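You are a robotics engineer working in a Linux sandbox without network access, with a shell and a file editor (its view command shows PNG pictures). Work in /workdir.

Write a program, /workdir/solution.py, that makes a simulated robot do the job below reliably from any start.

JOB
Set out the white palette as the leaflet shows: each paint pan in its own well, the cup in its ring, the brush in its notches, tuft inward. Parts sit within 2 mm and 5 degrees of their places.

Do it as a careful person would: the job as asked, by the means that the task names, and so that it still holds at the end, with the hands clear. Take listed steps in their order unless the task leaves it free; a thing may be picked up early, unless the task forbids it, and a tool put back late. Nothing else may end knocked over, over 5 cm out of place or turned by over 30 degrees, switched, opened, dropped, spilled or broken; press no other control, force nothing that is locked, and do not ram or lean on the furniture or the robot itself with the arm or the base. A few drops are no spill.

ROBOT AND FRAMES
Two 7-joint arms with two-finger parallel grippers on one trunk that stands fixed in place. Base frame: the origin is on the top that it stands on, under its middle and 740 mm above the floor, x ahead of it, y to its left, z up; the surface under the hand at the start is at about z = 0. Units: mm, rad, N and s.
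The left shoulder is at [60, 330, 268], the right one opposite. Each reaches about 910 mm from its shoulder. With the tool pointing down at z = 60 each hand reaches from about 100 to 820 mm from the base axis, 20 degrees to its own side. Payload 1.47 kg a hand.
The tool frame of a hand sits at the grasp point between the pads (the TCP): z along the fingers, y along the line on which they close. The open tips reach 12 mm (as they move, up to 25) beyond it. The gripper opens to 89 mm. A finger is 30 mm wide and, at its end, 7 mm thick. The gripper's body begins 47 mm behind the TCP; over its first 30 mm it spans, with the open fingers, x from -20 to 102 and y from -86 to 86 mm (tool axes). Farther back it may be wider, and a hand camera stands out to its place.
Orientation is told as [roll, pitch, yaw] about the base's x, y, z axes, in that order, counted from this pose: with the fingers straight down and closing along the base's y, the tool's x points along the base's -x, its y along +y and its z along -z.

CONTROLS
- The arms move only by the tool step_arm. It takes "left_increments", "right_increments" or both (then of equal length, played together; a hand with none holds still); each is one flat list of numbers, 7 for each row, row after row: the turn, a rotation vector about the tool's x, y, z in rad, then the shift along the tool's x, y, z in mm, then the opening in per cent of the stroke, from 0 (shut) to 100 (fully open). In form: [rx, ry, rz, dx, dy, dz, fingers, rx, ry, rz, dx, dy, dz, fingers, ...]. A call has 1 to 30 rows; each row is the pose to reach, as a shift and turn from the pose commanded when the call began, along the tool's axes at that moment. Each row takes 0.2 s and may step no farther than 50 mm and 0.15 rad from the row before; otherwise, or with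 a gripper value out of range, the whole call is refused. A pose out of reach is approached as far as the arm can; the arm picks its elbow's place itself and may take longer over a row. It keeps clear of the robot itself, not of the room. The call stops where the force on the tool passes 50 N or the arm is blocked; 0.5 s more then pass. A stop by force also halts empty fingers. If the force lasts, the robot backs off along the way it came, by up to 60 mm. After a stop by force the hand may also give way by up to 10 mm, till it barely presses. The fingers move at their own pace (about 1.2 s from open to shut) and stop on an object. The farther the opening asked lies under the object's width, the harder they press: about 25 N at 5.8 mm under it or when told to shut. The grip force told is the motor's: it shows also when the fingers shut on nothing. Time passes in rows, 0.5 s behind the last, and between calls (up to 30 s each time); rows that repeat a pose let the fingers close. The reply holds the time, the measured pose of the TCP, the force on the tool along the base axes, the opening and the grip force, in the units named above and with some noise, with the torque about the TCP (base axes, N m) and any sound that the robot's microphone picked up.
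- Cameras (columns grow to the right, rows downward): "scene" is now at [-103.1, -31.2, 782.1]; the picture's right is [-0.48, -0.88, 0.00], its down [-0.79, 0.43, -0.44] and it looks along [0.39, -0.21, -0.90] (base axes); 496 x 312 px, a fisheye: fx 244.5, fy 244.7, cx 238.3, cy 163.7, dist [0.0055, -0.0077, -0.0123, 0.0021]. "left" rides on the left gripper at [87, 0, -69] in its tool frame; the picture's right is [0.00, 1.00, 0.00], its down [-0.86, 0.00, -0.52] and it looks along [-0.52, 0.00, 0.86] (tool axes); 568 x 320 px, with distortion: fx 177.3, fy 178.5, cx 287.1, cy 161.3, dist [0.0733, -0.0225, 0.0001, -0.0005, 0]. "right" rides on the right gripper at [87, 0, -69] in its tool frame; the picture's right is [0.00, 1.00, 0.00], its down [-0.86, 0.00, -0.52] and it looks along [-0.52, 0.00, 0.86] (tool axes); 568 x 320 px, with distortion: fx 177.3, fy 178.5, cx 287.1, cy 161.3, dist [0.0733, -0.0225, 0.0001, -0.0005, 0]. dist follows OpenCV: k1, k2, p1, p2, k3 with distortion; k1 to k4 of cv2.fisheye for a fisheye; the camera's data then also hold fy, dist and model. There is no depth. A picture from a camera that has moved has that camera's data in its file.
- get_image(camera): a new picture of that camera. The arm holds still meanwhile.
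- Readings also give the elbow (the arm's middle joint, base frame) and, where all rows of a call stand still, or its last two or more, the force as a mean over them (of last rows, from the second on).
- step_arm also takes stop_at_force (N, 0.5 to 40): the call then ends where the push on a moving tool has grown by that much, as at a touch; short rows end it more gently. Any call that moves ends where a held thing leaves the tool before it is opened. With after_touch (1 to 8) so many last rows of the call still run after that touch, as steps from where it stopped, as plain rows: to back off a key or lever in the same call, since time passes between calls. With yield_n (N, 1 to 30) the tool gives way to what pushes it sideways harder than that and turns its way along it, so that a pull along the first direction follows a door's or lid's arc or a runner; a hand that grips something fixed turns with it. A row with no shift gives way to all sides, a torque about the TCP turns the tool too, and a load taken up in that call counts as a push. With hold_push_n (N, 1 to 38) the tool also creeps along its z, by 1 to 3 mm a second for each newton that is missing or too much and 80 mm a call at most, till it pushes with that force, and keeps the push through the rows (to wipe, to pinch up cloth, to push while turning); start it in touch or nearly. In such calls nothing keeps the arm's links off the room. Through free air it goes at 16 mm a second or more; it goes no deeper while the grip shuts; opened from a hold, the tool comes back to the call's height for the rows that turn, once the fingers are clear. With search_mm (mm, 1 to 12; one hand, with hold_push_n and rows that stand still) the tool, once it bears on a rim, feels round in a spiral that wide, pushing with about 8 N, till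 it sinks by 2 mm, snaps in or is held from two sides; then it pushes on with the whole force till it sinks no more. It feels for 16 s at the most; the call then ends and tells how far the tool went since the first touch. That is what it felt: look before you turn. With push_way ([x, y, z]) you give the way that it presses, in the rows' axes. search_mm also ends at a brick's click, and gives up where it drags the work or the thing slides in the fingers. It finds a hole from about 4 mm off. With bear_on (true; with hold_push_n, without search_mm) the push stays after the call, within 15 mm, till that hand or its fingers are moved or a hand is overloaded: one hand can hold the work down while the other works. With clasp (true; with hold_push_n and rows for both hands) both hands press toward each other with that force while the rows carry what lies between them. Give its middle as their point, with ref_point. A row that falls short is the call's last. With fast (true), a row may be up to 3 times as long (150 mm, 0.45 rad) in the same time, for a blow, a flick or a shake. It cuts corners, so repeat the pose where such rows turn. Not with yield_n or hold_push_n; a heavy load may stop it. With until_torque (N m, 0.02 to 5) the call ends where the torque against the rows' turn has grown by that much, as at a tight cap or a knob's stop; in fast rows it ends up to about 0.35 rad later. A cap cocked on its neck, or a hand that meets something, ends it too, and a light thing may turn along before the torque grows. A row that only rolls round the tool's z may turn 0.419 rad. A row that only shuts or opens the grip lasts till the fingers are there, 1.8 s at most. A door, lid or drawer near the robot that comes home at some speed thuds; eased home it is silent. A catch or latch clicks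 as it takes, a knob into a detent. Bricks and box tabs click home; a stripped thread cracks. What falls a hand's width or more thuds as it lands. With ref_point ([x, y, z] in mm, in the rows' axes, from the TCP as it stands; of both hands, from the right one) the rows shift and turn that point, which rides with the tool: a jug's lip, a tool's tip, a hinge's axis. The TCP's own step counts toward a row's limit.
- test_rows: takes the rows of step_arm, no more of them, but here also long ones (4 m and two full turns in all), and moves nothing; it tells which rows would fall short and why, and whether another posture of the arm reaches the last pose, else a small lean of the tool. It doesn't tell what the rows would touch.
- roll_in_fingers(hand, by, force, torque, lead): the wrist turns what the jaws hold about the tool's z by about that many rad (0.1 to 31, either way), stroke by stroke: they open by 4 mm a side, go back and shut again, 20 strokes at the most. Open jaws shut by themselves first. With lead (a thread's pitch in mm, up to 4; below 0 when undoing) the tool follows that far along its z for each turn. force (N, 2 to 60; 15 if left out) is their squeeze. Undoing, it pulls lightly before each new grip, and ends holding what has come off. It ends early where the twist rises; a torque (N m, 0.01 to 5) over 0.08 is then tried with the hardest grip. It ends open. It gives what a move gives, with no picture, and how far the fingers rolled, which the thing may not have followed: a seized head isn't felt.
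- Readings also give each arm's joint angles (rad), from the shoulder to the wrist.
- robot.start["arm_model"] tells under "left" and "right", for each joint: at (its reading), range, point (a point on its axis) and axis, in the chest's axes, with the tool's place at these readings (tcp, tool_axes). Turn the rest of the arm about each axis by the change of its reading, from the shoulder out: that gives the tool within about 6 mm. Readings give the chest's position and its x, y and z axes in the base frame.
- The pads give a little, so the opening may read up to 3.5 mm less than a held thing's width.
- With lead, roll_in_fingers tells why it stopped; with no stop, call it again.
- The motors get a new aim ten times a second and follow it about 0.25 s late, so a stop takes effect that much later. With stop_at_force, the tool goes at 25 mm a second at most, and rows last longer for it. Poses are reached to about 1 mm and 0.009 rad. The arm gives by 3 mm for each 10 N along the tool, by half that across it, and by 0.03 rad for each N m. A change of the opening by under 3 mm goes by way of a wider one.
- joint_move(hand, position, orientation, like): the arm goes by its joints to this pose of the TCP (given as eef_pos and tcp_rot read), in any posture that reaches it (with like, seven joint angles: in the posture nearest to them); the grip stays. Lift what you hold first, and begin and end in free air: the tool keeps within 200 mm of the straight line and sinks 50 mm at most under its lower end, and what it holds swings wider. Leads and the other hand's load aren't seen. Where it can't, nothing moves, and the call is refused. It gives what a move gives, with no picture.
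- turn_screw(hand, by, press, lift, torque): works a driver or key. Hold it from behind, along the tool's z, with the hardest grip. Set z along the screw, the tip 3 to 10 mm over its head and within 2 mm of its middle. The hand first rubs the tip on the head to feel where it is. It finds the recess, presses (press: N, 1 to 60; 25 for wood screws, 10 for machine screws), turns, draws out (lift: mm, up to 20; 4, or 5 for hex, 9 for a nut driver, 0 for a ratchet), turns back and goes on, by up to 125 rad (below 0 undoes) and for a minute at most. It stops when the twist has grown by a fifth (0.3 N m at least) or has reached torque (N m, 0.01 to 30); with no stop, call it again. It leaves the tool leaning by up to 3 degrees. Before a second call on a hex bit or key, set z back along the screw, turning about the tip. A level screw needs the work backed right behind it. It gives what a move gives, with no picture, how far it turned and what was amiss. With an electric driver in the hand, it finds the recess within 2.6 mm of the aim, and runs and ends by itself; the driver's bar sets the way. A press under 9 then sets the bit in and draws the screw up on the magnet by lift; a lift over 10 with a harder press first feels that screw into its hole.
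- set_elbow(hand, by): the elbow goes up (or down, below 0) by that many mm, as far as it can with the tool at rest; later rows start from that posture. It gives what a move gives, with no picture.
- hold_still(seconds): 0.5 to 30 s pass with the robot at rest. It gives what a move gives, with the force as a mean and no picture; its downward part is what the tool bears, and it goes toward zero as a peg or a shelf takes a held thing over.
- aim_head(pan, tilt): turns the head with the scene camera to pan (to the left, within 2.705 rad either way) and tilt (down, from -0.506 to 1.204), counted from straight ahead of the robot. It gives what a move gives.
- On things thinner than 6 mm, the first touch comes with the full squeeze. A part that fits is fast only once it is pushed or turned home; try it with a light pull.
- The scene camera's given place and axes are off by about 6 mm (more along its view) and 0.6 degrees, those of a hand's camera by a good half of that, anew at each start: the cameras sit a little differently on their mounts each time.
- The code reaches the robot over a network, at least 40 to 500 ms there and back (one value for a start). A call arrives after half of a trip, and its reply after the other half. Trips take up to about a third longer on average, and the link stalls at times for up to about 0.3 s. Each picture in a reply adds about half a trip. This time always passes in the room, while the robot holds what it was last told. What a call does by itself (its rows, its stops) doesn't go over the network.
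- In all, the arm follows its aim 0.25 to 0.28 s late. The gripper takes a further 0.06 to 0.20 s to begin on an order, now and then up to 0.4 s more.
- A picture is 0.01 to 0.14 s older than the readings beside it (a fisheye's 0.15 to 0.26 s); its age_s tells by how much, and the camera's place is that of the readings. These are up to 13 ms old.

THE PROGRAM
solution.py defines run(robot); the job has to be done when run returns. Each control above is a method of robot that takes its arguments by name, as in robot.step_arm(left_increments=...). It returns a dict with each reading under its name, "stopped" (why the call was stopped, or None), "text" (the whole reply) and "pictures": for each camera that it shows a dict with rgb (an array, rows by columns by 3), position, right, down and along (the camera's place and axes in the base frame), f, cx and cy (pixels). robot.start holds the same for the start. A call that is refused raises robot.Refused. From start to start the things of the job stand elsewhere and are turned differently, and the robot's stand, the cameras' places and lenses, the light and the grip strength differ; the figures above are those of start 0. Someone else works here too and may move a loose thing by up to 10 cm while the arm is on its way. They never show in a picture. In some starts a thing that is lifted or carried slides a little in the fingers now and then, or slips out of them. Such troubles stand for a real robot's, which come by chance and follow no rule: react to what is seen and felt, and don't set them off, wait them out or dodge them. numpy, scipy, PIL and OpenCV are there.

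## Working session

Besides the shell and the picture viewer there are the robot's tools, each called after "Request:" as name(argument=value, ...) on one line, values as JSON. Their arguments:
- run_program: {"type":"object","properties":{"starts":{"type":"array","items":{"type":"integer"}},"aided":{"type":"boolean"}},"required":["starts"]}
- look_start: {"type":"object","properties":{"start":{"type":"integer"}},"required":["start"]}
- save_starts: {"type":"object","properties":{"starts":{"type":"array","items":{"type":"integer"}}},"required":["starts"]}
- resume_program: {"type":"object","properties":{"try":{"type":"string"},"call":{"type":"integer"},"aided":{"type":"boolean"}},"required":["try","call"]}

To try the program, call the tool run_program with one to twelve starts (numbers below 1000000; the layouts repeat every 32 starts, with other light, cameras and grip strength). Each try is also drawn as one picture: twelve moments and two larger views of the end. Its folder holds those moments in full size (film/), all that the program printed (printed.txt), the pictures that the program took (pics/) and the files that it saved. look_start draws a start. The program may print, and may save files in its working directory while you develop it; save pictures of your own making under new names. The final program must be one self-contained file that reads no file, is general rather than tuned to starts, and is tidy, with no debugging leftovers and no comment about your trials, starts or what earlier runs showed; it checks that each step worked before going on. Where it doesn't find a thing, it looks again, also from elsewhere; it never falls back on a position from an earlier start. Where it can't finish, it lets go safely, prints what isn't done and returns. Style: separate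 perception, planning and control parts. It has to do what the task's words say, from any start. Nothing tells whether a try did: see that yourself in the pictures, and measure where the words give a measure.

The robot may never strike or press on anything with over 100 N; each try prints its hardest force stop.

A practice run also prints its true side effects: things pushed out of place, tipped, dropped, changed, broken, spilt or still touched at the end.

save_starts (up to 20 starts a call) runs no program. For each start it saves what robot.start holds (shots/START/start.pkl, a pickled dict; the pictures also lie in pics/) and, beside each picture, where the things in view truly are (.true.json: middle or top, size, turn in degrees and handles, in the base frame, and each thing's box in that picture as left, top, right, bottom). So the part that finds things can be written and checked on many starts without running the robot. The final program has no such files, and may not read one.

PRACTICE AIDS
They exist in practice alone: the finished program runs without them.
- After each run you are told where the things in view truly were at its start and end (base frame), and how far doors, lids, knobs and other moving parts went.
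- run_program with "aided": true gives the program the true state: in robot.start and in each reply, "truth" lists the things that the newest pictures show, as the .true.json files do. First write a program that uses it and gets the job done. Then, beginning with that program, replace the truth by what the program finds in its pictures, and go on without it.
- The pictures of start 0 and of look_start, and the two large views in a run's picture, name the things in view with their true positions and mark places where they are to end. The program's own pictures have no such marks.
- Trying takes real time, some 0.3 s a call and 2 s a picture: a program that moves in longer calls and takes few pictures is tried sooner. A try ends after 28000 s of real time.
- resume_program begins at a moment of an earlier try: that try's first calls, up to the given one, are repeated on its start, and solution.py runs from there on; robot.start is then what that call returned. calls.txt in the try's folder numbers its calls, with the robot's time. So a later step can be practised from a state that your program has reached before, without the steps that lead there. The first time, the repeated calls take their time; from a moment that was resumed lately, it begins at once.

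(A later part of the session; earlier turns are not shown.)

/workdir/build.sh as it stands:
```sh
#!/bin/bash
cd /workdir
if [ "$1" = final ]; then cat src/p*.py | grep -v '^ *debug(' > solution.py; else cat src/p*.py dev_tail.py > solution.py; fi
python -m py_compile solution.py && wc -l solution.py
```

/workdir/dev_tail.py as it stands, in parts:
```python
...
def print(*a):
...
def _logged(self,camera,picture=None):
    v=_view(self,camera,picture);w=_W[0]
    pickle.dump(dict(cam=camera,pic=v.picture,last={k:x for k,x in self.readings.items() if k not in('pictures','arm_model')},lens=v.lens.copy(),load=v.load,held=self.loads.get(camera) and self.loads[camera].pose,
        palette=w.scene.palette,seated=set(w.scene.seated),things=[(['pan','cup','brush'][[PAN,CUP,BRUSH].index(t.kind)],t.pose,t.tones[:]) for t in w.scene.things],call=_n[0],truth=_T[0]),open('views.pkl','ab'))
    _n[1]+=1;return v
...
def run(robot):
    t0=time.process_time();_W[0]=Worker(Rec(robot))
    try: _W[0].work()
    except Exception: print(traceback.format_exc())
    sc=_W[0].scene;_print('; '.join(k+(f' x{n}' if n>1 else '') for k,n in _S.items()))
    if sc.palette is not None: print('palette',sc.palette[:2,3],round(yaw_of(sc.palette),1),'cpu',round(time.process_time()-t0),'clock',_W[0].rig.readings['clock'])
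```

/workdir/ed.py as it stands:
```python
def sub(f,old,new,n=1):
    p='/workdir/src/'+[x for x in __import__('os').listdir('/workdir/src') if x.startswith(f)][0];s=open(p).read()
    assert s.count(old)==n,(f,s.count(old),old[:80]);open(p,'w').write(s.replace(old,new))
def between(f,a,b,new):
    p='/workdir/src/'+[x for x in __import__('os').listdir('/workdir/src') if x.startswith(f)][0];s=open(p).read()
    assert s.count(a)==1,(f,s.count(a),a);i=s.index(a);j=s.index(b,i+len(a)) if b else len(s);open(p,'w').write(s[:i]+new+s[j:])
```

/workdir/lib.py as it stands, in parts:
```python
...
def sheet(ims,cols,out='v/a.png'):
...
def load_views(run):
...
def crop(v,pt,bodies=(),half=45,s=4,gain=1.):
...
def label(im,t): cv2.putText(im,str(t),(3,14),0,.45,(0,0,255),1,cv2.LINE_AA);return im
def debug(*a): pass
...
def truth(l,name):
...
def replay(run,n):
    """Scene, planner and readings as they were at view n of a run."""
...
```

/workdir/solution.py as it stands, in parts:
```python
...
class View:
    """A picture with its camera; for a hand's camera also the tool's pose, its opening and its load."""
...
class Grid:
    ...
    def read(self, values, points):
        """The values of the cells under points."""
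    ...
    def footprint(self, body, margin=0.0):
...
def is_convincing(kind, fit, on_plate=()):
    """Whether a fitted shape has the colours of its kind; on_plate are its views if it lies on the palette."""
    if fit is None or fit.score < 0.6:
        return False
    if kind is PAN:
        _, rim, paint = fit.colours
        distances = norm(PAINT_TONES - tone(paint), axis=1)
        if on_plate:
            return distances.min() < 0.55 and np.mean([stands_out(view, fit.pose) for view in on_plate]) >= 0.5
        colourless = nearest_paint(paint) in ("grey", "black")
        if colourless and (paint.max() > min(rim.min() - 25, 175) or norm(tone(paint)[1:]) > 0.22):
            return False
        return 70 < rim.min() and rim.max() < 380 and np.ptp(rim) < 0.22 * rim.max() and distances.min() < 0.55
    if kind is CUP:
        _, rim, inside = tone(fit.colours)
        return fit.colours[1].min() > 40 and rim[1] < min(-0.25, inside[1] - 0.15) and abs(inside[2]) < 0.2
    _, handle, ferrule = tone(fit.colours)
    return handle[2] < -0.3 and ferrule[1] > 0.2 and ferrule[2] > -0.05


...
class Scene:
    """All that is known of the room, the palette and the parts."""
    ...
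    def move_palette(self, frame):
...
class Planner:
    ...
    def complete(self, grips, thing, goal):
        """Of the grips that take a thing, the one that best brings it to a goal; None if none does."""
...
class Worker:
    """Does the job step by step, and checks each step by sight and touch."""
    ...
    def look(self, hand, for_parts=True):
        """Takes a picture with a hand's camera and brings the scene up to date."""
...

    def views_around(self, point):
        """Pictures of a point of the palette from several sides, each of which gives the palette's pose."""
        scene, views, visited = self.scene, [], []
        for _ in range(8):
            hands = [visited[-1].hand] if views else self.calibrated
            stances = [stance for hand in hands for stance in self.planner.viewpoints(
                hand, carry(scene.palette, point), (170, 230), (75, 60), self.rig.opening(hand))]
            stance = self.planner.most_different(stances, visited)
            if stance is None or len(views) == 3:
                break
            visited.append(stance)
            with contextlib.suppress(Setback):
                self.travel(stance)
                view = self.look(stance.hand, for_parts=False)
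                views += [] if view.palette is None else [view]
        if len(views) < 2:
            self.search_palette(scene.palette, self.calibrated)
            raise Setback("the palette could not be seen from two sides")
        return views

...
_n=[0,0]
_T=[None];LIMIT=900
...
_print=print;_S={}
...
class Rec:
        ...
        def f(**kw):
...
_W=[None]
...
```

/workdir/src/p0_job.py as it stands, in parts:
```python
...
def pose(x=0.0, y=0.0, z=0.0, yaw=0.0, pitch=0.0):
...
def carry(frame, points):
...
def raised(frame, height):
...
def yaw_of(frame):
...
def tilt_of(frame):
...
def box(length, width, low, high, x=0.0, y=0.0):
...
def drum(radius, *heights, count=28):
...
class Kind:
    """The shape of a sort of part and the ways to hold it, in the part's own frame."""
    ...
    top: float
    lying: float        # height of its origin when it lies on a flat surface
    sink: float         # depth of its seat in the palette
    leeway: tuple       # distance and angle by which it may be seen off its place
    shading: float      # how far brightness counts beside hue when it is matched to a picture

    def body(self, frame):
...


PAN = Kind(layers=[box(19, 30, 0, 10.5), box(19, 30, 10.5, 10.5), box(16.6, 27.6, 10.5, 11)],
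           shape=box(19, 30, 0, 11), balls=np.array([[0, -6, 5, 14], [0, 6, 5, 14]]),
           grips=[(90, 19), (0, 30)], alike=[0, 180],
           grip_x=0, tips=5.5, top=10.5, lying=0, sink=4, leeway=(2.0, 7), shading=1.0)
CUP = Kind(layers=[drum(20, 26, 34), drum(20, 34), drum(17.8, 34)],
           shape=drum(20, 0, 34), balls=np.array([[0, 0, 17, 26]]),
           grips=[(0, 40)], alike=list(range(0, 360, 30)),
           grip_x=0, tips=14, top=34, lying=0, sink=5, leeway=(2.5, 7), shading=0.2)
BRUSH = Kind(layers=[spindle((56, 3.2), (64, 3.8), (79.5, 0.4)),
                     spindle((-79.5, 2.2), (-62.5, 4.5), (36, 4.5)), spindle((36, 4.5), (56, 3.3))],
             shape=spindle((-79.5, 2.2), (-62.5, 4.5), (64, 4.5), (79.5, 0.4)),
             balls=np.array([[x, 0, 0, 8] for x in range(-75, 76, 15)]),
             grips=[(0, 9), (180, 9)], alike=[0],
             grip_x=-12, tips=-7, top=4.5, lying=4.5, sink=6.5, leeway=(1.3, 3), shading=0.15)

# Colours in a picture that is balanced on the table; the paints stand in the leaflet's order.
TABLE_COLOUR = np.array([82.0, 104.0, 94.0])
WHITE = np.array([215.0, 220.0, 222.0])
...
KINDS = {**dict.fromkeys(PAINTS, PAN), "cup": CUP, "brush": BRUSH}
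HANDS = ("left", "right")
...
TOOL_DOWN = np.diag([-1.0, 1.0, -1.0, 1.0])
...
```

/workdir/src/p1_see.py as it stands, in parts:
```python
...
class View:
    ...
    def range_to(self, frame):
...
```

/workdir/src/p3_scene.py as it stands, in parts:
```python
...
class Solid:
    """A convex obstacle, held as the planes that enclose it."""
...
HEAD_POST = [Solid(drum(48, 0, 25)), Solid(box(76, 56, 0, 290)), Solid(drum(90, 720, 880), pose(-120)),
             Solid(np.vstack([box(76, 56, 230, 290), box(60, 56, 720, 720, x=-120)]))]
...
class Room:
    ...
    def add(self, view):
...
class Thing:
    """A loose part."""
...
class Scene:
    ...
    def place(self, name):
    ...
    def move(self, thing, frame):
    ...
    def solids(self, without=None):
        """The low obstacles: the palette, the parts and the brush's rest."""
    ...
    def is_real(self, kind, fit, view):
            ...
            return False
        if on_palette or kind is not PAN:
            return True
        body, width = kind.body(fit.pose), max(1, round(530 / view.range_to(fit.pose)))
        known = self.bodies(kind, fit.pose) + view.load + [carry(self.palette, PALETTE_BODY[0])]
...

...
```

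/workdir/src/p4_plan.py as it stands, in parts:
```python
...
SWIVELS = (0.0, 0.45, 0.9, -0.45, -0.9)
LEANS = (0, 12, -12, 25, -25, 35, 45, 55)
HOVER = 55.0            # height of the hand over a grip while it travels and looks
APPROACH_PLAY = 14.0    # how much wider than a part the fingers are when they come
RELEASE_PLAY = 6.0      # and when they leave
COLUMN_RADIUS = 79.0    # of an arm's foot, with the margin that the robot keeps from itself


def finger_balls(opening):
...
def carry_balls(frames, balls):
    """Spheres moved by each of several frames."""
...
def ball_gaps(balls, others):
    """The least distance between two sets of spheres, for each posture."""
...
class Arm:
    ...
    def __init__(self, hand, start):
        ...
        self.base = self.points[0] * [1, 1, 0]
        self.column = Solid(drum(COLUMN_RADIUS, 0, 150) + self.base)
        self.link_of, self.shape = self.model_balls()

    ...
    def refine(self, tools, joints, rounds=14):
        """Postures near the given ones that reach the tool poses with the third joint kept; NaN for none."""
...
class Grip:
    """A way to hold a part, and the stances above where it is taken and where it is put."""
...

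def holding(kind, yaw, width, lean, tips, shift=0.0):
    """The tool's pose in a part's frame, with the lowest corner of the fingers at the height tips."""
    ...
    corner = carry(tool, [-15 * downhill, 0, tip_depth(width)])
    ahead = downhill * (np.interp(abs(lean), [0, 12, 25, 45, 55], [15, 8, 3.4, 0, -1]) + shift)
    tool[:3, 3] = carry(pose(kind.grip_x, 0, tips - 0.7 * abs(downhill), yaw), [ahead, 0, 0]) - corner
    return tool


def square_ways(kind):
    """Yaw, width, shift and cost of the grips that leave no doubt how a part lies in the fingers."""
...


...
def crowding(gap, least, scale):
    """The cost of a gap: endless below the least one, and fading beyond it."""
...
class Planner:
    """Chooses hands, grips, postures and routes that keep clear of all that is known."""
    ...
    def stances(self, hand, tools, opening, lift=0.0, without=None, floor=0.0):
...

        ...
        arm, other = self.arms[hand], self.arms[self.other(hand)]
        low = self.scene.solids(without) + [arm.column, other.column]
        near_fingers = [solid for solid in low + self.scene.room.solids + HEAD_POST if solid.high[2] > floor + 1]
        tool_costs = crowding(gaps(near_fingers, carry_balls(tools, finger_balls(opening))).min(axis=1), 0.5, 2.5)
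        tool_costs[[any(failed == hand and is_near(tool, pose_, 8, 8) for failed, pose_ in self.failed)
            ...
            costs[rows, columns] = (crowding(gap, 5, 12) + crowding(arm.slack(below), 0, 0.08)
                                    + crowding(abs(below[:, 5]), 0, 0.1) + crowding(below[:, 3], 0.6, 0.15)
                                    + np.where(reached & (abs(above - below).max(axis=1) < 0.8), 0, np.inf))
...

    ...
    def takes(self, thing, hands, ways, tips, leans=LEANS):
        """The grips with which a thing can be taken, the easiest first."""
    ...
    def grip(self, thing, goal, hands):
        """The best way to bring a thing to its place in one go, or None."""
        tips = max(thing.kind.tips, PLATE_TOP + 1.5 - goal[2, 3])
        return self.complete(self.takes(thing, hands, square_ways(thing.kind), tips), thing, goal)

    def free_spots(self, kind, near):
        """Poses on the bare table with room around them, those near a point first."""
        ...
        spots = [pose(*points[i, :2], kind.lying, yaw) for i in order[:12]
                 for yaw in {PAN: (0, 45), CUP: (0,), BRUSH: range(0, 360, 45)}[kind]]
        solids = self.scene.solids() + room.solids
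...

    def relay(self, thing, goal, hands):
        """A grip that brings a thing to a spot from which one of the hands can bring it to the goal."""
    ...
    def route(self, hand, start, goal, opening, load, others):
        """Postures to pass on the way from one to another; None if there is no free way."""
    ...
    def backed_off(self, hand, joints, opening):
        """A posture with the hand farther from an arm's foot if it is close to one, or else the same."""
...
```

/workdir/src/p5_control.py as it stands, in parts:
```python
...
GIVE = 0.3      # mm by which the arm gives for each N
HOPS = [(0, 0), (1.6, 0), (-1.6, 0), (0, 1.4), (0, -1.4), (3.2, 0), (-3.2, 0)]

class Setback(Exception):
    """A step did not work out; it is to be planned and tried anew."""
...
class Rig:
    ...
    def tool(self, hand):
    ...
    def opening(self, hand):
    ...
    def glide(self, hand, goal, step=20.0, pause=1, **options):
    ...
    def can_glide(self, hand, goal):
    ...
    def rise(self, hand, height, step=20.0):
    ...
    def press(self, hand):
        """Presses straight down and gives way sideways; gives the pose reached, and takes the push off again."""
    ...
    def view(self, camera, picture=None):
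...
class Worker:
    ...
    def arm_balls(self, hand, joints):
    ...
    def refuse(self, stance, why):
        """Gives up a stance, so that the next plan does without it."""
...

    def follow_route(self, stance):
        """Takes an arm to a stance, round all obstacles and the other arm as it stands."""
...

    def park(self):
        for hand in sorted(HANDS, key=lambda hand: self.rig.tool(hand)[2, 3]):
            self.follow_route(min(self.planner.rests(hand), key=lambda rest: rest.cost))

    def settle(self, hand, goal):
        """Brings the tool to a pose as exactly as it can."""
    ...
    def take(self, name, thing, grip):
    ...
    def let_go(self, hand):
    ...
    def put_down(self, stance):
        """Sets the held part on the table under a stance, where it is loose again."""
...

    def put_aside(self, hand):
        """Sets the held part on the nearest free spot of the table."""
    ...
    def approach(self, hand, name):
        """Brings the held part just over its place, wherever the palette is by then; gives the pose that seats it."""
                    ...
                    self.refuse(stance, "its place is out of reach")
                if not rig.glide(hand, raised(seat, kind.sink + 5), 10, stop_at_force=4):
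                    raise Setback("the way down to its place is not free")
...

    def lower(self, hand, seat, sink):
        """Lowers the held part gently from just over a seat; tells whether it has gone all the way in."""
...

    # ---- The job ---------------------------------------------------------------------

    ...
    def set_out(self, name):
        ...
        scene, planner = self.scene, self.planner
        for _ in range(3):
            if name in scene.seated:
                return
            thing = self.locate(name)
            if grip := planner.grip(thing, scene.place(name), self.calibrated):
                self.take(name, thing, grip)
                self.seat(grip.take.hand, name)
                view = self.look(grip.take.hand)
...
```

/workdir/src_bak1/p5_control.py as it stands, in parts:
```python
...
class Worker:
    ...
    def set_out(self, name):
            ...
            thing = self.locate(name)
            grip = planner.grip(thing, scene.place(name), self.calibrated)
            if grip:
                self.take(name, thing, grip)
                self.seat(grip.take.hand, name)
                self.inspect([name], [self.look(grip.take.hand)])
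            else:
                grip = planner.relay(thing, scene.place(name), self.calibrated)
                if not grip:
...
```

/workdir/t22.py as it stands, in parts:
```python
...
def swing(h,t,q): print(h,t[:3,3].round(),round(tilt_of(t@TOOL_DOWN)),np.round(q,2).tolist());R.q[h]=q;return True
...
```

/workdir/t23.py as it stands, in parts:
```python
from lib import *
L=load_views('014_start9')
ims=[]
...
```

```bash
cd /workdir && rm -rf src_bak3 && cp -r src src_bak3 && cat > e5.py <<'E'
from ed import *
# sheen beside a clear pan
sub('p3','''        if on_palette or kind is not PAN:
            return True
''','''        if on_palette or kind in (CUP, BRUSH) or (fit.score > 0.9 and view.range_to(fit.pose) < 230):
            return True
''')
# margins near the feet, more leans, flipped wrists
sub('p4','LEANS = (0, 12, -12, 25, -25, 35, 45, 55)','LEANS = (0, 12, -12, 25, -25, 35, -32, 45, 55, 62)')
sub('p4','''        self.column = Solid(drum(COLUMN_RADIUS, 0, 150) + self.base)
''','''        self.column, self.core = (Solid(drum(radius, 0, 150) + self.base) for radius in (COLUMN_RADIUS, CORE_RADIUS))
''')
sub('p4','''COLUMN_RADIUS = 79.0    # of an arm's foot, with the margin that the robot keeps from itself
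''','''COLUMN_RADIUS = 79.0    # of an arm's foot, with the margin that the robot keeps from itself
CORE_RADIUS = 74.0      # the same for the fingers, which may come nearer
''')
sub('p4','''        low = self.scene.solids(without) + [arm.column, other.column]
        near_fingers = [solid for solid in low + self.scene.room.solids + HEAD_POST if solid.high[2] > floor + 1]
''','''        things = self.scene.solids(without)
        low = things + [arm.column, other.column]
        near_fingers = [solid for solid in things + [arm.core, other.core] + self.scene.room.solids + HEAD_POST
                        if solid.high[2] > floor + 1]
''')
sub('p4','''+ crowding(abs(below[:, 5]), 0, 0.1) + crowding(below[:, 3], 0.6, 0.15)''','''+ crowding(np.maximum(below[:, 5], 0), 0, 0.1) + crowding(below[:, 3], 0.6, 0.15)''')
# swing in smaller pieces
between('p5','    def follow_route(self, stance):','    def park(self):','''    def swing(self, hand, tool, joints, halvings=3):
        """Moves an arm by its joints; a move that the robot refuses is made in halves, or else in a straight line."""
        rig, middle = self.rig, (self.rig.joints(hand) + joints) / 2
        try:
            return rig.swing(hand, tool, joints)
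        except Setback:
            if not halvings:
                return rig.can_glide(hand, tool) and rig.glide(hand, tool)
        halfway = self.planner.arms[hand].tools(middle[None])[0]
        return self.swing(hand, halfway, middle, halvings - 1) and self.swing(hand, tool, joints, halvings - 1)

    def follow_route(self, stance):
        """Takes an arm to a stance, round all obstacles and the other arm; tells whether there was a free way."""
        rig, hand, other = self.rig, stance.hand, Planner.other(stance.hand)
        arm, load = self.planner.arms[hand], rig.loads[hand]
        held = carry_balls(load.pose[None], load.thing.kind.balls)[0] if load else np.zeros((0, 4))
        here, waiting = rig.joints(hand), self.arm_balls(other, rig.joints(other)[None])
        start, goal = (self.planner.backed_off(hand, joints, rig.opening(hand)) for joints in (here, stance.joints))
        way = self.planner.route(hand, start, goal, rig.opening(hand), held, waiting)
        if way is None:
            return False
        postures = [start]
        for joints in way:
            pieces = int(np.ceil(max(abs(joints - postures[-1]) / [0.8, 0.8, 0.8, 0.8, 1.5, 1.5, 3.2]) + 1e-6))
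            postures += list(np.linspace(postures[-1], joints, pieces + 1)[1:])
        tools = arm.tools(np.array(postures))
        moves = [functools.partial(self.swing, hand, *pair) for pair in zip(tools[1:], postures[1:])]
        if start is not here:
            moves.insert(0, functools.partial(rig.glide, hand, tools[0]))
        if goal is stance.joints:
            moves[-1] = functools.partial(self.swing, hand, stance.tool, goal)
        else:
            moves.append(functools.partial(rig.glide, hand, stance.tool))
        if not all(move() for move in moves):
            self.refuse(stance, "the arm did not get through")
        return True

    def make_room(self, stance):
        """Brings the other arm out of the way to a stance; tells whether it could."""
        rig, hand, other = self.rig, stance.hand, Planner.other(stance.hand)
        lowest, _ = self.planner.arms[hand].refine(raised(stance.tool, -HOVER)[None], stance.joints[None], 6)
        ends = self.arm_balls(hand, np.vstack([rig.joints(hand), stance.joints, lowest]))
        swept = self.arm_balls(hand, np.linspace(rig.joints(hand), stance.joints, 8))

        def hindrance(joints):
            waiting = self.arm_balls(other, joints[None])
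            return (np.maximum(70 - ball_gaps(ends, waiting).min(), 0) / 10
                    + np.clip(40 - ball_gaps(swept, waiting).min(), 0, 60) / 30)

        rest = min(self.planner.rests(other), key=lambda rest: rest.cost + hindrance(rest.joints))
        is_clear = hindrance(rig.joints(other)) < rest.cost + hindrance(rest.joints) + 0.3
        return (is_clear and rig.tool(other)[2, 3] > 300) or self.follow_route(rest)

    def retire(self, hand):
        """Takes an arm to the best rest that it can get to."""
        rests = sorted(self.planner.rests(hand), key=lambda rest: rest.cost)
        return any(self.follow_route(rest) for rest in rests[:4])

    def travel(self, stance):
        """Takes an arm to a stance; if the arms block each other, it goes by way of a rest."""
        def go():
            return self.make_room(stance) and self.follow_route(stance)

        if not (go() or (self.retire(stance.hand) and go())):
            self.refuse(stance, "no free way was found")

''')
sub('p5','''        for hand in sorted(HANDS, key=lambda hand: self.rig.tool(hand)[2, 3]):
            self.follow_route(min(self.planner.rests(hand), key=lambda rest: rest.cost))
''','''        if not all([self.retire(hand) for hand in sorted(HANDS, key=lambda hand: self.rig.tool(hand)[2, 3])]):
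            raise Setback("no free way to a rest was found")
''')
# seating when the part has slid in the fingers
sub('p5','HOPS = [(0, 0), (1.6, 0), (-1.6, 0), (0, 1.4), (0, -1.4), (3.2, 0), (-3.2, 0)]',
'''HOPS = [(0, 0), (1.6, 0), (-1.6, 0), (0, 1.4), (0, -1.4), (3.2, 0), (-3.2, 0),
        (1.6, 1.4), (-1.6, -1.4), (1.6, -1.4), (-1.6, 1.4), (0, 0)]''')
between('p5','    def lower(self, hand, seat, sink):','    # ---- The job','''    def lower(self, hand, seat, rim):
        """Lowers the held part gently from just over a rim; gives the height over its seat at which it bears."""
        rig = self.rig
        self.settle(hand, raised(seat, rim + 2.5))
        if rig.glide(hand, raised(seat, -4), 1, 0, stop_at_force=3):
            raise Setback("it met nothing where its place should be")
        reached = rig.tool(hand)
        debug('lower', (reached - seat)[:3, 3] @ pose(yaw=yaw_of(seat @ TOOL_DOWN))[:3, :3])
        if reached[2, 3] - seat[2, 3] > 0.6:
            reached = rig.press(hand)
            debug('pressed', (reached - seat)[:3, 3] @ pose(yaw=yaw_of(seat @ TOOL_DOWN))[:3, :3], (rig.tool(hand) - seat)[2, 3].round(1), rig.readings[hand + '_ft_force'])
        return reached[2, 3] - seat[2, 3]

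    def seat(self, hand, name):
        """Lowers the held part into its place and lets go; if it won't go in, looks again and feels around.

        The rim is felt higher up than it lies if the part has slid down in the fingers.
        """
        rig, sink = self.rig, KINDS[name].sink
        rim = sink
        for hops in (HOPS[:1], HOPS):
            seat = self.approach(hand, name)
            for hop in hops:
                debug('seat', name, hop)
                shift = carry(pose(yaw=yaw_of(seat @ TOOL_DOWN)), [*hop, 0])
                height = self.lower(hand, pose(*shift) @ seat, rim)
                if height < max(1.8, rim - sink + 1.0):
                    self.let_go(hand)
                    self.scene.seated.add(name)
                    return
                rim = np.clip(height, rim, sink + 4)
                rig.rise(hand, rim + 5 - height / 2, 4)
            rig.rise(hand, seat[2, 3] + HOVER - rig.tool(hand)[2, 3], 15)
        raise Setback("it does not go into its place")

''')
sub('p5','raised(seat, kind.sink + 5), 10','raised(seat, kind.sink + 6), 10')

# ---- toppled pans
sub('p0','''    lying: float        # height of its origin when it lies on a flat surface
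    sink: float         # depth of its seat in the palette
    leeway: tuple       # distance and angle by which it may be seen off its place
    shading: float      # how far brightness counts beside hue when it is matched to a picture
''','''    lying: float = 0.0      # height of its origin when it lies on a flat surface
    sink: float = 0.0       # depth of its seat in the palette
    leeway: tuple = None    # distance and angle by which it may be seen off its place
    shading: float = 1.0    # how far brightness counts beside hue when it is matched to a picture
    rolled: "Kind" = None   # what a toppled part is after the quarter turn that brings its +x side up
    roll: np.ndarray = None     # its frame before that turn, given in the frame after it
''')
sub('p0','''grip_x=0, tips=5.5, top=10.5, lying=0, sink=4, leeway=(2.0, 7), shading=1.0)''','''grip_x=0, tips=5.5, top=10.5, sink=4, leeway=(2.0, 7))''')
sub('p0','''top=34, lying=0, sink=5''','''top=34, sink=5''')
sub('p0','''
# Colours in a picture''','''

def toppled_pan(depth, width, height, rolled, yaw=0):
    shape = box(depth, width, 0, height)
    return Kind(layers=[shape, shape[4:]], shape=shape, balls=np.array([[0, 0, height / 2, 19]]),
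                grips=[(0, width), (180, width), (90, depth), (270, depth)], alike=[0],
                grip_x=0, tips=max(height - 13, 5), top=height,
                rolled=rolled, roll=pose(yaw=yaw) @ pose(height / 2, 0, depth / 2, pitch=-90))


# A pan that has fallen over; on its side or its end it has the paint toward +x.
PAN_ON_SIDE = toppled_pan(11, 30, 19, PAN)
PAN_ON_END = toppled_pan(11, 19, 30, PAN, 90)
PAN_UPTURNED = toppled_pan(19, 30, 11, PAN_ON_SIDE)
TOPPLED = [PAN_UPTURNED, PAN_ON_SIDE, PAN_ON_END]

# Colours in a picture''')
sub('p4','''        """The best way to bring a thing to its place in one go, or None."""
''','''        """The best way to bring a thing to its place in one go, or to roll it if it has toppled; or None."""
        if thing.kind.rolled:
            return self.roll(thing)
''')
sub('p4','''{PAN: (0, 45), CUP: (0,), BRUSH: range(0, 360, 45)}[kind]]''','''{PAN: (0, 45), CUP: (0,)}.get(kind, range(0, 360, 45))]''')
sub('p4','''    def free_spots(self, kind, near):''','''    def rolling_takes(self, thing):
        """The grips on a toppled thing that leave the fingers clear of the table after a quarter turn."""
        kind, grips = thing.kind, []
        width, back = kind.grips[0][1], kind.shape[:, 0].min()
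        for lean, side in itertools.product(ROLLING_LEANS, (0, 180) if kind.rolled.rolled else (0,)):
            shift = back + 30 * np.cos(np.radians(lean)) - ROLLING_DROP - corner_ahead(lean)
            grips += self.takes(thing, HANDS, [(side + 180 * (lean < 0), width, shift, 0)], 2.5, [lean])
        return sorted(grips, key=lambda grip: grip.take.cost)

    def roll(self, thing):
        """The best way to set a toppled thing down on the table again after a quarter turn, or None."""
        kind, grips = thing.kind, self.rolling_takes(thing)
        for spot in self.free_spots(kind.rolled, thing.pose)[:40] if grips else []:
            for grip in grips[:4]:
                hold = rolling(kind, grip.hold) @ grip.hold
                put = self.put(grip.take.hand, kind.rolled, spot, hold, grip.width, thing)
                if put.cost < 4 and (not kind.rolled.rolled or self.rolling_takes(Thing(kind.rolled, spot))):
                    return Grip(grip.width, grip.hold, grip.take, put)
        return None

    def free_spots(self, kind, near):''')
sub('p4','''    ahead = downhill * (np.interp(abs(lean), [0, 12, 25, 45, 55], [15, 8, 3.4, 0, -1]) + shift)
''','''    ahead = downhill * (corner_ahead(lean) + shift)
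''')
sub('p4','''def holding(kind,''','''def corner_ahead(lean):
    """How far from a part's middle the lowest corner of leaning fingers lies in a plain grip."""
    return np.interp(abs(lean), [0, 12, 25, 45, 55], [15, 8, 3.4, 0, -1])


def holding(kind,''')
sub('p4','''def square_ways(kind):''','''def rolling(kind, hold):
    """A toppled part's frame in the one that it has once the side from which the hand came is up."""
    return kind.roll @ pose(yaw=180 * (hold[0, 2] > 0))


def square_ways(kind):''')
sub('p4','''HOVER = 55.0 ''','''ROLLING_LEANS = (60, 65, -25, -30)
ROLLING_DROP = 2.5      # how far the fingertips reach under a part that they have rolled
HOVER = 55.0 ''')
sub('p5','''            if grip := planner.grip(thing, scene.place(name), self.calibrated):
                self.take(name, thing, grip)
''','''            grip = planner.grip(thing, scene.place(name), self.calibrated)
            if grip and thing.kind.rolled:
                self.take(name, thing, grip)
                self.put_rolled(grip)
            elif grip:
                self.take(name, thing, grip)
''')
sub('p5','''    def put_aside(self, hand):''','''    def put_rolled(self, grip):
        """Sets a toppled part down again after a quarter turn."""
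        load = self.rig.loads[grip.take.hand]
        load.pose = load.pose @ inv(rolling(load.thing.kind, grip.hold))
        load.thing = Thing(load.thing.kind.rolled, load.thing.pose)
        self.put_down(grip.put)

    def put_aside(self, hand):''')
sub('p5','''        for _ in range(3):
            if name in scene.seated:''','''        for _ in range(6):
            if name in scene.seated:''')
E
python e5.py && cat > t26.py <<'E'
from lib import *
L,sc,P=replay('014_start9',71)
th=Thing(PAN_UPTURNED,pose(184,137,0,18));sc.things.append(th)
for k in range(3):
    t0=time.time();g=P.grip(th,sc.place('brown'),HANDS);how='roll'
    if not g: g=P.relay(th,sc.place('brown'),HANDS);how='relay'
    hold=rolling(th.kind,g.hold)@g.hold if how=='roll' else g.hold
    spot=raised(g.put.tool,-HOVER)@inv(hold)
    print(how,g.take.hand,g.width,round(g.take.cost,1),round(g.put.cost,1),'lean',tilt_of(g.take.tool@TOOL_DOWN),tilt_of(g.put.tool@TOOL_DOWN),'spot',spot[:3,3],yaw_of(spot),tilt_of(spot),round(time.time()-t0,1))
    c=[[-15,0,24.9],[15,0,24.9]];print(carry(g.hold,c),carry(hold,c))
    sc.things.remove(th);th=Thing(th.kind.rolled if how=='roll' else th.kind,spot);sc.things.append(th)
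    if th.kind is PAN: break
E
python t26.py
```

```text
roll left 30 6.1 2.9 lean 24.99999999999999 64.99999999999999 spot [140.  60.  -0.] 89.99999999999999 8.537736462515939e-07 1.1
[[ 12.    -0.    14.48]
 [-15.19   0.     1.8 ]] [[-8.98  0.   -2.5 ]
 [ 3.7  -0.   24.69]]
roll right 30 3.5 3.3 lean 25.000000000000004 64.99999999999999 spot [ 140. -100.   -0.] 180.0 8.537736462515939e-07 0.3
[[-8.    0.   14.48]
 [19.19 -0.    1.8 ]] [[-4.98  0.   -2.5 ]
 [ 7.7  -0.   24.69]]
```

```bash
cd /workdir && cat > e6.py <<'E'
from ed import *
sub('p1','''    if kind is CUP:
        _, rim, inside''','''    if kind.rolled:
        side, top = fit.colours
        return top.min() > max(110, 1.2 * side.min()) and np.ptp(top) < 0.16 * top.max()
    if kind is CUP:
        _, rim, inside''')
sub('p5','''    def views_around(self, point):
        """Pictures of a point of the palette from several sides, each of which gives the palette's pose."""''','''    def views_around(self, point, with_palette=True):
        """Pictures from several sides of a point in the palette's frame; each gives the palette's pose if need be."""''')
sub('p5','''                views += [] if view.palette is None else [view]
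''','''                views += [] if with_palette and view.palette is None else [view]
''')
E
python e6.py && cat > exp4.py <<'E'
LIMIT=3000
def restore(robot,run,n):
    d=pickle.load(open(f'/workdir/shots/{int(run.split("start")[1])%32}/start.pkl','rb'))
    r=Rec(robot);r.start={**d,**{k:v for k,v in robot.start.items() if k!='pictures'}};w=_W[0]=Worker(r)
    L=[]
    with open(f'/workdir/runs/{run}/views.pkl','rb') as f:
        while len(L)<=n: L.append(pickle.load(f))
    sc=w.scene
    for l in L:
        h=l['cam']
        if h=='scene': sc.room.add(View(l['pic']));continue
        w.rig.lenses[h][:]=l['lens'];w.rig.readings=l['last'];sc.room.add(View(l['pic'],l['lens'],w.rig.tool(h),l['last'][h+'_gripper_width']))
    w.rig.readings=r.start;sc.seated=set(l['seated'])
    sc.things=[Thing({'pan':PAN,'cup':CUP,'brush':BRUSH}[k],p,0,t) for k,p,t in l['things']];sc.rest=next((t.pose for t in sc.things if t.kind is BRUSH),None)
    for t in sc.things: sc.room.flat|=sc.room.grid.footprint(t.body,10)
    sc.move_palette(l['palette']);w.calibrated=list(HANDS)
    for h in HANDS: w.rig.fingers[h]=w.rig.opening(h)
    return w
def run(robot):
    w=restore(robot,'014_start9',70);sc=w.scene;P=w.planner;name='brown'
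    named=sc.named
    def nm():
        r=named();r.update({name:t for t in sc.things if t.kind.rolled or getattr(t,'mine',0)});return r
    sc.named=nm
    Scene.is_real=(lambda f:lambda s,k,fit,v:(debug('real',fit and (fit.score,fit.colours.round().tolist())) or bool(fit)) if k.rolled else f(s,k,fit,v))(Scene.is_real)
    def cur(): return sc.named()[name]
    def show(tag):
        th=cur();n0=_n[1];vs=w.views_around((inv(sc.palette)@th.pose)[:3,3],False);t=next((t for t in _T[0] if name in t['name']),None)
        _print(tag,'views',n0,_n[1],'call',_n[0],th.pose[:3,3],round(yaw_of(th.pose)),t and (t['centre'],t['yaw'],t['tilt']))
    def roll():
        th=cur();g=P.roll(th);debug('ROLL');w.take(name,th,g);w.put_rolled(g)
    def onto(x,y,z,yaw):
        th=cur();goal=sc.palette@pose(x,y,z,yaw);g=P.complete(P.takes(th,HANDS,square_ways(th.kind),max(th.kind.tips,5.5)),th,goal);w.take(name,th,g);h=g.take.hand
        w.travel(g.put);w.rig.glide(h,raised(g.put.tool,10-HOVER),10,0,stop_at_force=4);w.rig.glide(h,raised(g.put.tool,-4-HOVER),1.5,0,stop_at_force=3)
        ld=w.rig.loads[h];ld.thing.pose=w.rig.tool(h)@ld.pose;sc.things.append(ld.thing);w.let_go(h)
    try:
        sc.things.append(Thing(PAN_UPTURNED,pose(184,137,0,18)));show('upturned table')
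        onto(30,-52,16,50);show('upturned on wells')
        onto(15,52,16,20);show('upturned on plate')
        roll();show('side table')
        onto(36,-50,16,120);show('side on wells')
        onto(90,50,14,60);show('side in mixing well')
        roll();_print('upright?',[(t['centre'],t['tilt']) for t in w.rig.readings.get('truth',[]) if name in t['name']])
        w.look('left');w.look('right');_print([(t['centre'],t['tilt']) for t in _T[0] if name in t['name']])
    except Exception: _print(traceback.format_exc())
E
./build.sh && cat exp4.py >> solution.py; grep -n "^ *45[0-2]" runs/014_start9/calls.txt | cut -c1-120
```

```text
2039 solution.py
450:450 722.5 s joint_move
451:451 722.6 s get_image
452:452 725.1 s joint_move
```

Request:
resume_program(try="014_start9", call=451, aided=true)

```text
start 9: the program ran to its end; ended at 730 s after 2 calls; force stops 0; side effects: none; picture: runs/017_start9/film.png
truly, at the start (base frame, mm): watercolour palette middle [278.0, 82.0, 15.0], turned -93.0 degrees; yellow paint pan middle [124.0, 18.0, 6.0], turned -158.0 degrees; orange paint pan middle [213.0, 370.0, 6.0], turned -99.0 degrees; red paint pan middle [149.0, -256.0, 6.0], turned -173.0 degrees; pink paint pan middle [280.0, 286.0, 6.0], turned 50.0 degrees; purple paint pan middle [234.0, -286.0, 6.0], turned -162.0 degrees; blue paint pan middle [139.0, 119.0, 6.0], turned -152.0 degrees; teal paint pan middle [164.0, -94.0, 6.0], turned 75.0 degrees; green paint pan middle [288.0, -118.0, 6.0], turned -110.0 degrees; beige paint pan middle [227.0, 448.0, 6.0], turned -69.0 degrees; brown paint pan middle [108.0, 184.0, 6.0], turned -59.0 degrees; grey paint pan middle [163.0, 225.0, 6.0], turned 168.0 degrees; black paint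 pan middle [336.0, -176.0, 6.0], turned -58.0 degrees; small water cup middle [370.0, 290.0, 17.0], turned 177.0 degrees; watercolour brush middle [411.0, -103.0, 15.0], turned -5.0 degrees; brush rest middle [409.0, -118.0, 9.0], turned -95.0 degrees
truly, at the end (base frame, mm): watercolour palette middle [278.0, 82.0, 15.0], turned -93.0 degrees; yellow paint pan middle [283.0, 195.0, 18.0], turned -93.0 degrees; orange paint pan middle [282.0, 161.0, 18.0], turned 87.0 degrees; pink paint pan middle [278.0, 95.0, 18.0], turned 87.0 degrees; purple paint pan middle [277.0, 63.0, 18.0], turned 87.0 degrees; blue paint pan middle [276.0, 29.0, 18.0], turned 87.0 degrees; teal paint pan middle [234.0, 197.0, 18.0], turned -93.0 degrees; green paint pan middle [233.0, 163.0, 18.0], turned 87.0 degrees; beige paint pan middle [231.0, 130.0, 18.0], turned 87.0 degrees; brown paint pan middle [184.0, 137.0, 6.0], turned 18.0 degrees; grey paint pan middle [163.0, 225.0, 6.0], turned 168.0 degrees; black paint pan middle [336.0, -176.0, 6.0], turned -58.0 degrees; small water cup middle [370.0, 290.0, 17.0], turned 177.0 degrees; watercolour brush middle [411.0, -103.0, 15.0], turned -5.0 degrees; brush rest middle [409.0, -118.0, 9.0], turned -95.0 degrees; palette leaflet middle [571.0, 50.0, 133.0], turned -95.0 degrees
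  9.5,  15. ,  11. ]]), balls=array([[ 0. ,  0. ,  5.5, 19. ]]), grips=[(0, 30), (180, 30), (90, 19), (270, 19)], alike=[0], grip_x=0, tips=5, top=11, lying=0.0, sink=0.0, leeway=None, shading=1.0, rolled=Kind(layers=[array([[ -5.5, -15. ,   0. ],
       [ -5.5,  15. ,   0. ],
       [  5.5, -15. ,   0. ],
       [  5.5,  15. ,   0. ],
       [ -5.5, -15. ,  19. ],
       [ -5.5,  15. ,  19. ],
       [  5.5, -15. ,  19. ],
       [  5.5,  15. ,  19. ]]), array([[ -5.5, -15. ,  19. ],
       [ -5.5,  15. ,  19. ],
       [  5.5, -15. ,  19. ],
       [  5.5,  15. ,  19. ]])], shape=array([[ -5.5, -15. ,   0. ],
       [ -5.5,  15. ,   0. ],
       [  5.5, -15. ,   0. ],
       [  5.5,  15. ,   0. ],
       [ -5.5, -15. ,  19. ],
       [ -5.5,  15. ,  19. ],
       [  5.5, -15. ,  19. ],
       [  5.5,  15. ,  19. ]]), balls=array([[ 0. ,  0. ,  9.5, 19. ]]), grips=[(0, 30), (180, 30), (90, 11), (270, 11)], alike=[0], grip_x=0, tips=6, top=19, lying=0.0, sink=0.0, leeway=None, shading=1.0, rolled=Kind(layers=[array([[ -9.5, -15. ,   0. ],
       [ -9.5,  15. ,   0. ],
       [  9.5, -15. ,   0. ],
       [  9.5,  15. ,   0. ],
       [ -9.5, -15. ,  10.5],
       [ -9.5,  15. ,  10.5],
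       [  9.5, -15. ,  10.5],
       [  9.5,  15. ,  10.5]]), array([[ -9.5, -15. ,  10.5],
       [ -9.5,  15. ,  10.5],
       [  9.5, -15. ,  10.5],
       [  9.5,  15. ,  10.5],
       [ -9.5, -15. ,  10.5],
       [ -9.5,  15. ,  10.5],
       [  9.5, -15. ,  10.5],
       [  9.5,  15. ,  10.5]]), array([[ -8.3, -13.8,  10.5],
       [ -8.3,  13.8,  10.5],
       [  8.3, -13.8,  10.5],
       [  8.3,  13.8,  10.5],
       [ -8.3, -13.8,  11. ],
       [ -8.3,  13.8,  11. ],
       [  8.3, -13.8,  11. ],
       [  8.3,  13.8,  11. ]])], shape=array([[ -9.5, -15. ,   0. ],
       [ -9.5,  15. ,   0. ],
       [  9.5, -15. ,   0. ],
       [  9.5,  15. ,   0. ],
       [ -9.5, -15. ,  11. ],
       [ -9.5,  15. ,  11. ],
       [  9.5, -15. ,  11. ],
       [  9.5,  15. ,  11. ]]), balls=array([[ 0, -6,  5, 14],
       [ 0,  6,  5, 14]]), grips=[(90, 19), (0, 30)], alike=[0, 180], grip_x=0, tips=5.5, top=10.5, lying=0.0, sink=4, leeway=(2.0, 7), shading=1.0, rolled=None, roll=None), roll=array([[ 0. ,  0. , -1. ,  9.5],
       [ 0. ,  1. ,  0. ,  0. ],
       [ 1. ,  0. ,  0. ,  5.5],
       [ 0. ,  0. ,  0. ,  1. ]])), roll=array([[ 0. ,  0. , -1. ,  5.5],
       [ 0. ,  1. ,  0. ,  0. ],
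       [ 1. ,  0. ,  0. ,  9.5],
       [ 0. ,  0. ,  0. ,  1. ]])) is not in list
```

```bash
cd /workdir && python - <<'E'
s=open('dev_tail.py').read()
s=s.replace("['pan','cup','brush'][[PAN,CUP,BRUSH].index(t.kind)]","['pan','cup','brush','up','side','end'][([PAN,CUP,BRUSH]+TOPPLED).index(t.kind)]")
s=s.replace("except Exception: print(traceback.format_exc())","except Exception: print(traceback.format_exc()[-700:])")
open('dev_tail.py','w').write(s)
s=open('lib.py').read()
s=s.replace("{'pan':PAN,'cup':CUP,'brush':BRUSH}[k]","dict(zip(['pan','cup','brush','up','side','end'],[PAN,CUP,BRUSH]+TOPPLED))[k]")
open('lib.py','w').write(s)
s=open('exp4.py').read()
s=s.replace("_print(traceback.format_exc())","_print(traceback.format_exc()[-900:])")
open('exp4.py','w').write(s)
E
grep -c TOPPLED dev_tail.py lib.py; grep -c "def rolling_takes" src/p4_plan.py; ./build.sh && cat exp4.py >> solution.py
```

```text
dev_tail.py:1
lib.py:1
1
2039 solution.py
```

Request:
resume_program(try="014_start9", call=451, aided=true)

```text
start 9: the program ran to its end; ended at 833 s after 60 calls; force stops 0; side effects: none; picture: runs/018_start9/film.png
truly, at the start (base frame, mm): watercolour palette middle [278.0, 82.0, 15.0], turned -93.0 degrees; yellow paint pan middle [124.0, 18.0, 6.0], turned -158.0 degrees; orange paint pan middle [213.0, 370.0, 6.0], turned -99.0 degrees; red paint pan middle [149.0, -256.0, 6.0], turned -173.0 degrees; pink paint pan middle [280.0, 286.0, 6.0], turned 50.0 degrees; purple paint pan middle [234.0, -286.0, 6.0], turned -162.0 degrees; blue paint pan middle [139.0, 119.0, 6.0], turned -152.0 degrees; teal paint pan middle [164.0, -94.0, 6.0], turned 75.0 degrees; green paint pan middle [288.0, -118.0, 6.0], turned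 -110.0 degrees; beige paint pan middle [227.0, 448.0, 6.0], turned -69.0 degrees; brown paint pan middle [108.0, 184.0, 6.0], turned -59.0 degrees; grey paint pan middle [163.0, 225.0, 6.0], turned 168.0 degrees; black paint pan middle [336.0, -176.0, 6.0], turned -58.0 degrees; small water cup middle [370.0, 290.0, 17.0], turned 177.0 degrees; watercolour brush middle [411.0, -103.0, 15.0], turned -5.0 degrees; brush rest middle [409.0, -118.0, 9.0], turned -95.0 degrees
truly, at the end (base frame, mm): watercolour palette middle [278.0, 82.0, 15.0], turned -93.0 degrees; yellow paint pan middle [283.0, 195.0, 18.0], turned -93.0 degrees; orange paint pan middle [282.0, 161.0, 18.0], turned 87.0 degrees; red paint pan middle [280.0, 129.0, 18.0], turned -93.0 degrees; pink paint pan middle [278.0, 95.0, 18.0], turned 87.0 degrees; purple paint pan middle [277.0, 63.0, 18.0], turned 87.0 degrees; blue paint pan middle [276.0, 29.0, 18.0], turned 87.0 degrees; teal paint pan middle [234.0, 197.0, 18.0], turned -93.0 degrees; green paint pan middle [233.0, 163.0, 18.0], turned 87.0 degrees; beige paint pan middle [231.0, 130.0, 18.0], turned 87.0 degrees; brown paint pan middle [313.0, 63.0, 22.0], turned -46.0 degrees; grey paint pan middle [163.0, 225.0, 6.0], turned 168.0 degrees; black paint pan middle [336.0, -176.0, 6.0], turned -58.0 degrees; small water cup middle [370.0, 290.0, 17.0], turned 177.0 degrees; watercolour brush middle [411.0, -103.0, 15.0], turned -5.0 degrees; brush rest middle [409.0, -118.0, 9.0], turned -95.0 degrees
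upturned table views 0 3 call 7 [184. 137.   0.] 18 ([184.0, 137.0, 6.0], 18.0, 180)
upturned on wells views 4 7 call 27 [224.8  55.2  16.1] -43 ([224.0, 57.0, 21.0], -42.0, 166)
upturned on plate views 8 11 call 48 [329.7  65.2  21.4] -73 ([329.0, 64.0, 22.0], -72.0, 180)
ce)
                                      ~~~~~~~~~~~~~~~~~^^^^^^^^
  File "solution.py", line 1578, in follow_route
    if not all(move() for move in moves):
           ~~~^^^^^^^^^^^^^^^^^^^^^^^^^^
  File "solution.py", line 1578, in <genexpr>
    if not all(move() for move in moves):
               ~~~~^^
  File "solution.py", line 1549, in swing
    return rig.swing(hand, tool, joints)
           ~~~~~~~~~^^^^^^^^^^^^^^^^^^^^
  File "solution.py", line 1513, in swing
    return self.call("joint_move", hand=hand, position=tool[:3, 3].tolist(),
           ~~~~~~~~~^^^^^^^^^^^^^^^^^^^^^^^^^^^^^^^^^^^^^^^^^^^^^^^^^^^^^^^^
                     orientation=orientation.tolist(), like=joints.tolist())
                     ^^^^^^^^^^^^^^^^^^^^^^^^^^^^^^^^^^^^^^^^^^^^^^^^^^^^^^^
  File "solution.py", line 1473, in call
    raise Slip("it left the fingers")
<run_path>.Slip: it left the fingers
```

```bash
cd /workdir && cut -c1-200 runs/018_start9/debug.txt | tail -12; tail -8 runs/018_start9/moves.txt | cut -c1-120; cat > t27.py <<'E'
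from lib import *
L=load_views(sys.argv[1]);ims=[]
for n in map(int,sys.argv[2:]):
    l=L[n];v=l['v'];t=truth(l,'brown')
    ims.append(label(crop(v,t['centre'],[],half=36,s=4),f"{n} t{t['tilt']}"))
sheet(ims,4)
E
python t27.py 018_start9 0 1 2 3 4 5 6 7 8 9 10 11
```

```text
[c7 p3] TAKE brown [184. 137.   0.] 18 right w 30 lean 12 cost 3.1 0.2 things 5
[c10 p4] real (np.float64(0.9787247373669498), [[116.0, 118.0, 118.0], [177.0, 175.0, 174.0]])
[c27 p7] TAKE brown [224.8  55.2  16.1] -43 right w 30 lean 0 cost 0.2 0.3 things 5
[c30 p8] real (np.float64(0.8144681541815901), [[111.0, 112.0, 110.0], [178.0, 180.0, 179.0]])
[c48 p11] ROLL
[c48 p11] TAKE brown [329.7  65.2  21.4] -73 left w 30 lean 25 cost 3.3 3.7 things 5
[c54 p12] real (np.float64(0.8560125423468461), [[216.0, 216.0, 219.0], [189.0, 191.0, 193.0]])
[c60 p12] POSTURE left 1.19
[c60 p12] STOP joint_move left [329.7, 55.8, 107.8] stopped (left hand): the held thing left the tool; the commanded pose is now the measured one
[c51 p11] t819.4 joint_move right [359.6, -330.6, 369.8] w36.2 F[0.6, -1.8, -0.3] q[0.003, -0.592, -0.003, 2.168, -0.002
[c52 p11] t820.7 joint_move left [400.7, 190.0, 251.9] w35.9 F[0.6, 0.3, -0.4] q[0.419, -0.183, 0.026, 2.142, -0.089, 1.
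[c53 p11] t822.8 joint_move left [333.6, 54.3, 107.7] w35.9 F[0.4, 0.3, 0.8] q[0.862, 0.215, 0.019, 2.121, -0.175, 1.222
[c56 p12] t826.8 step_arm left [329.6, 53.2, 63.6] w35.9 F[1.5, -0.4, -0.4] q[0.859, 0.298, 0.023, 2.152, -0.18, 1.112, 
[c57 p12] t828.2 step_arm left [330.6, 55.4, 52.4] w35.9 F[1.2, -0.8, -0.4] q[0.859, 0.323, 0.021, 2.157, -0.188, 1.087,
[c58 p12] t829.8 step_arm left [330.6, 55.2, 52.7] w28.8 F[0.0, -0.5, 1.0] q[0.859, 0.323, 0.021, 2.157, -0.187, 1.087, 
[c59 p12] t831.3 step_arm left [329.5, 55.6, 107.9] w28.8 F[0.4, 0.8, 0.8] q[0.853, 0.209, 0.031, 2.128, -0.173, 1.229, 
[c60 p12] t833.0 joint_move left [329.7, 55.8, 107.8] w0.0 F[0.2, 0.3, 0.4] q[0.853, 0.209, 0.033, 2.128, -0.175, 1.229,
```

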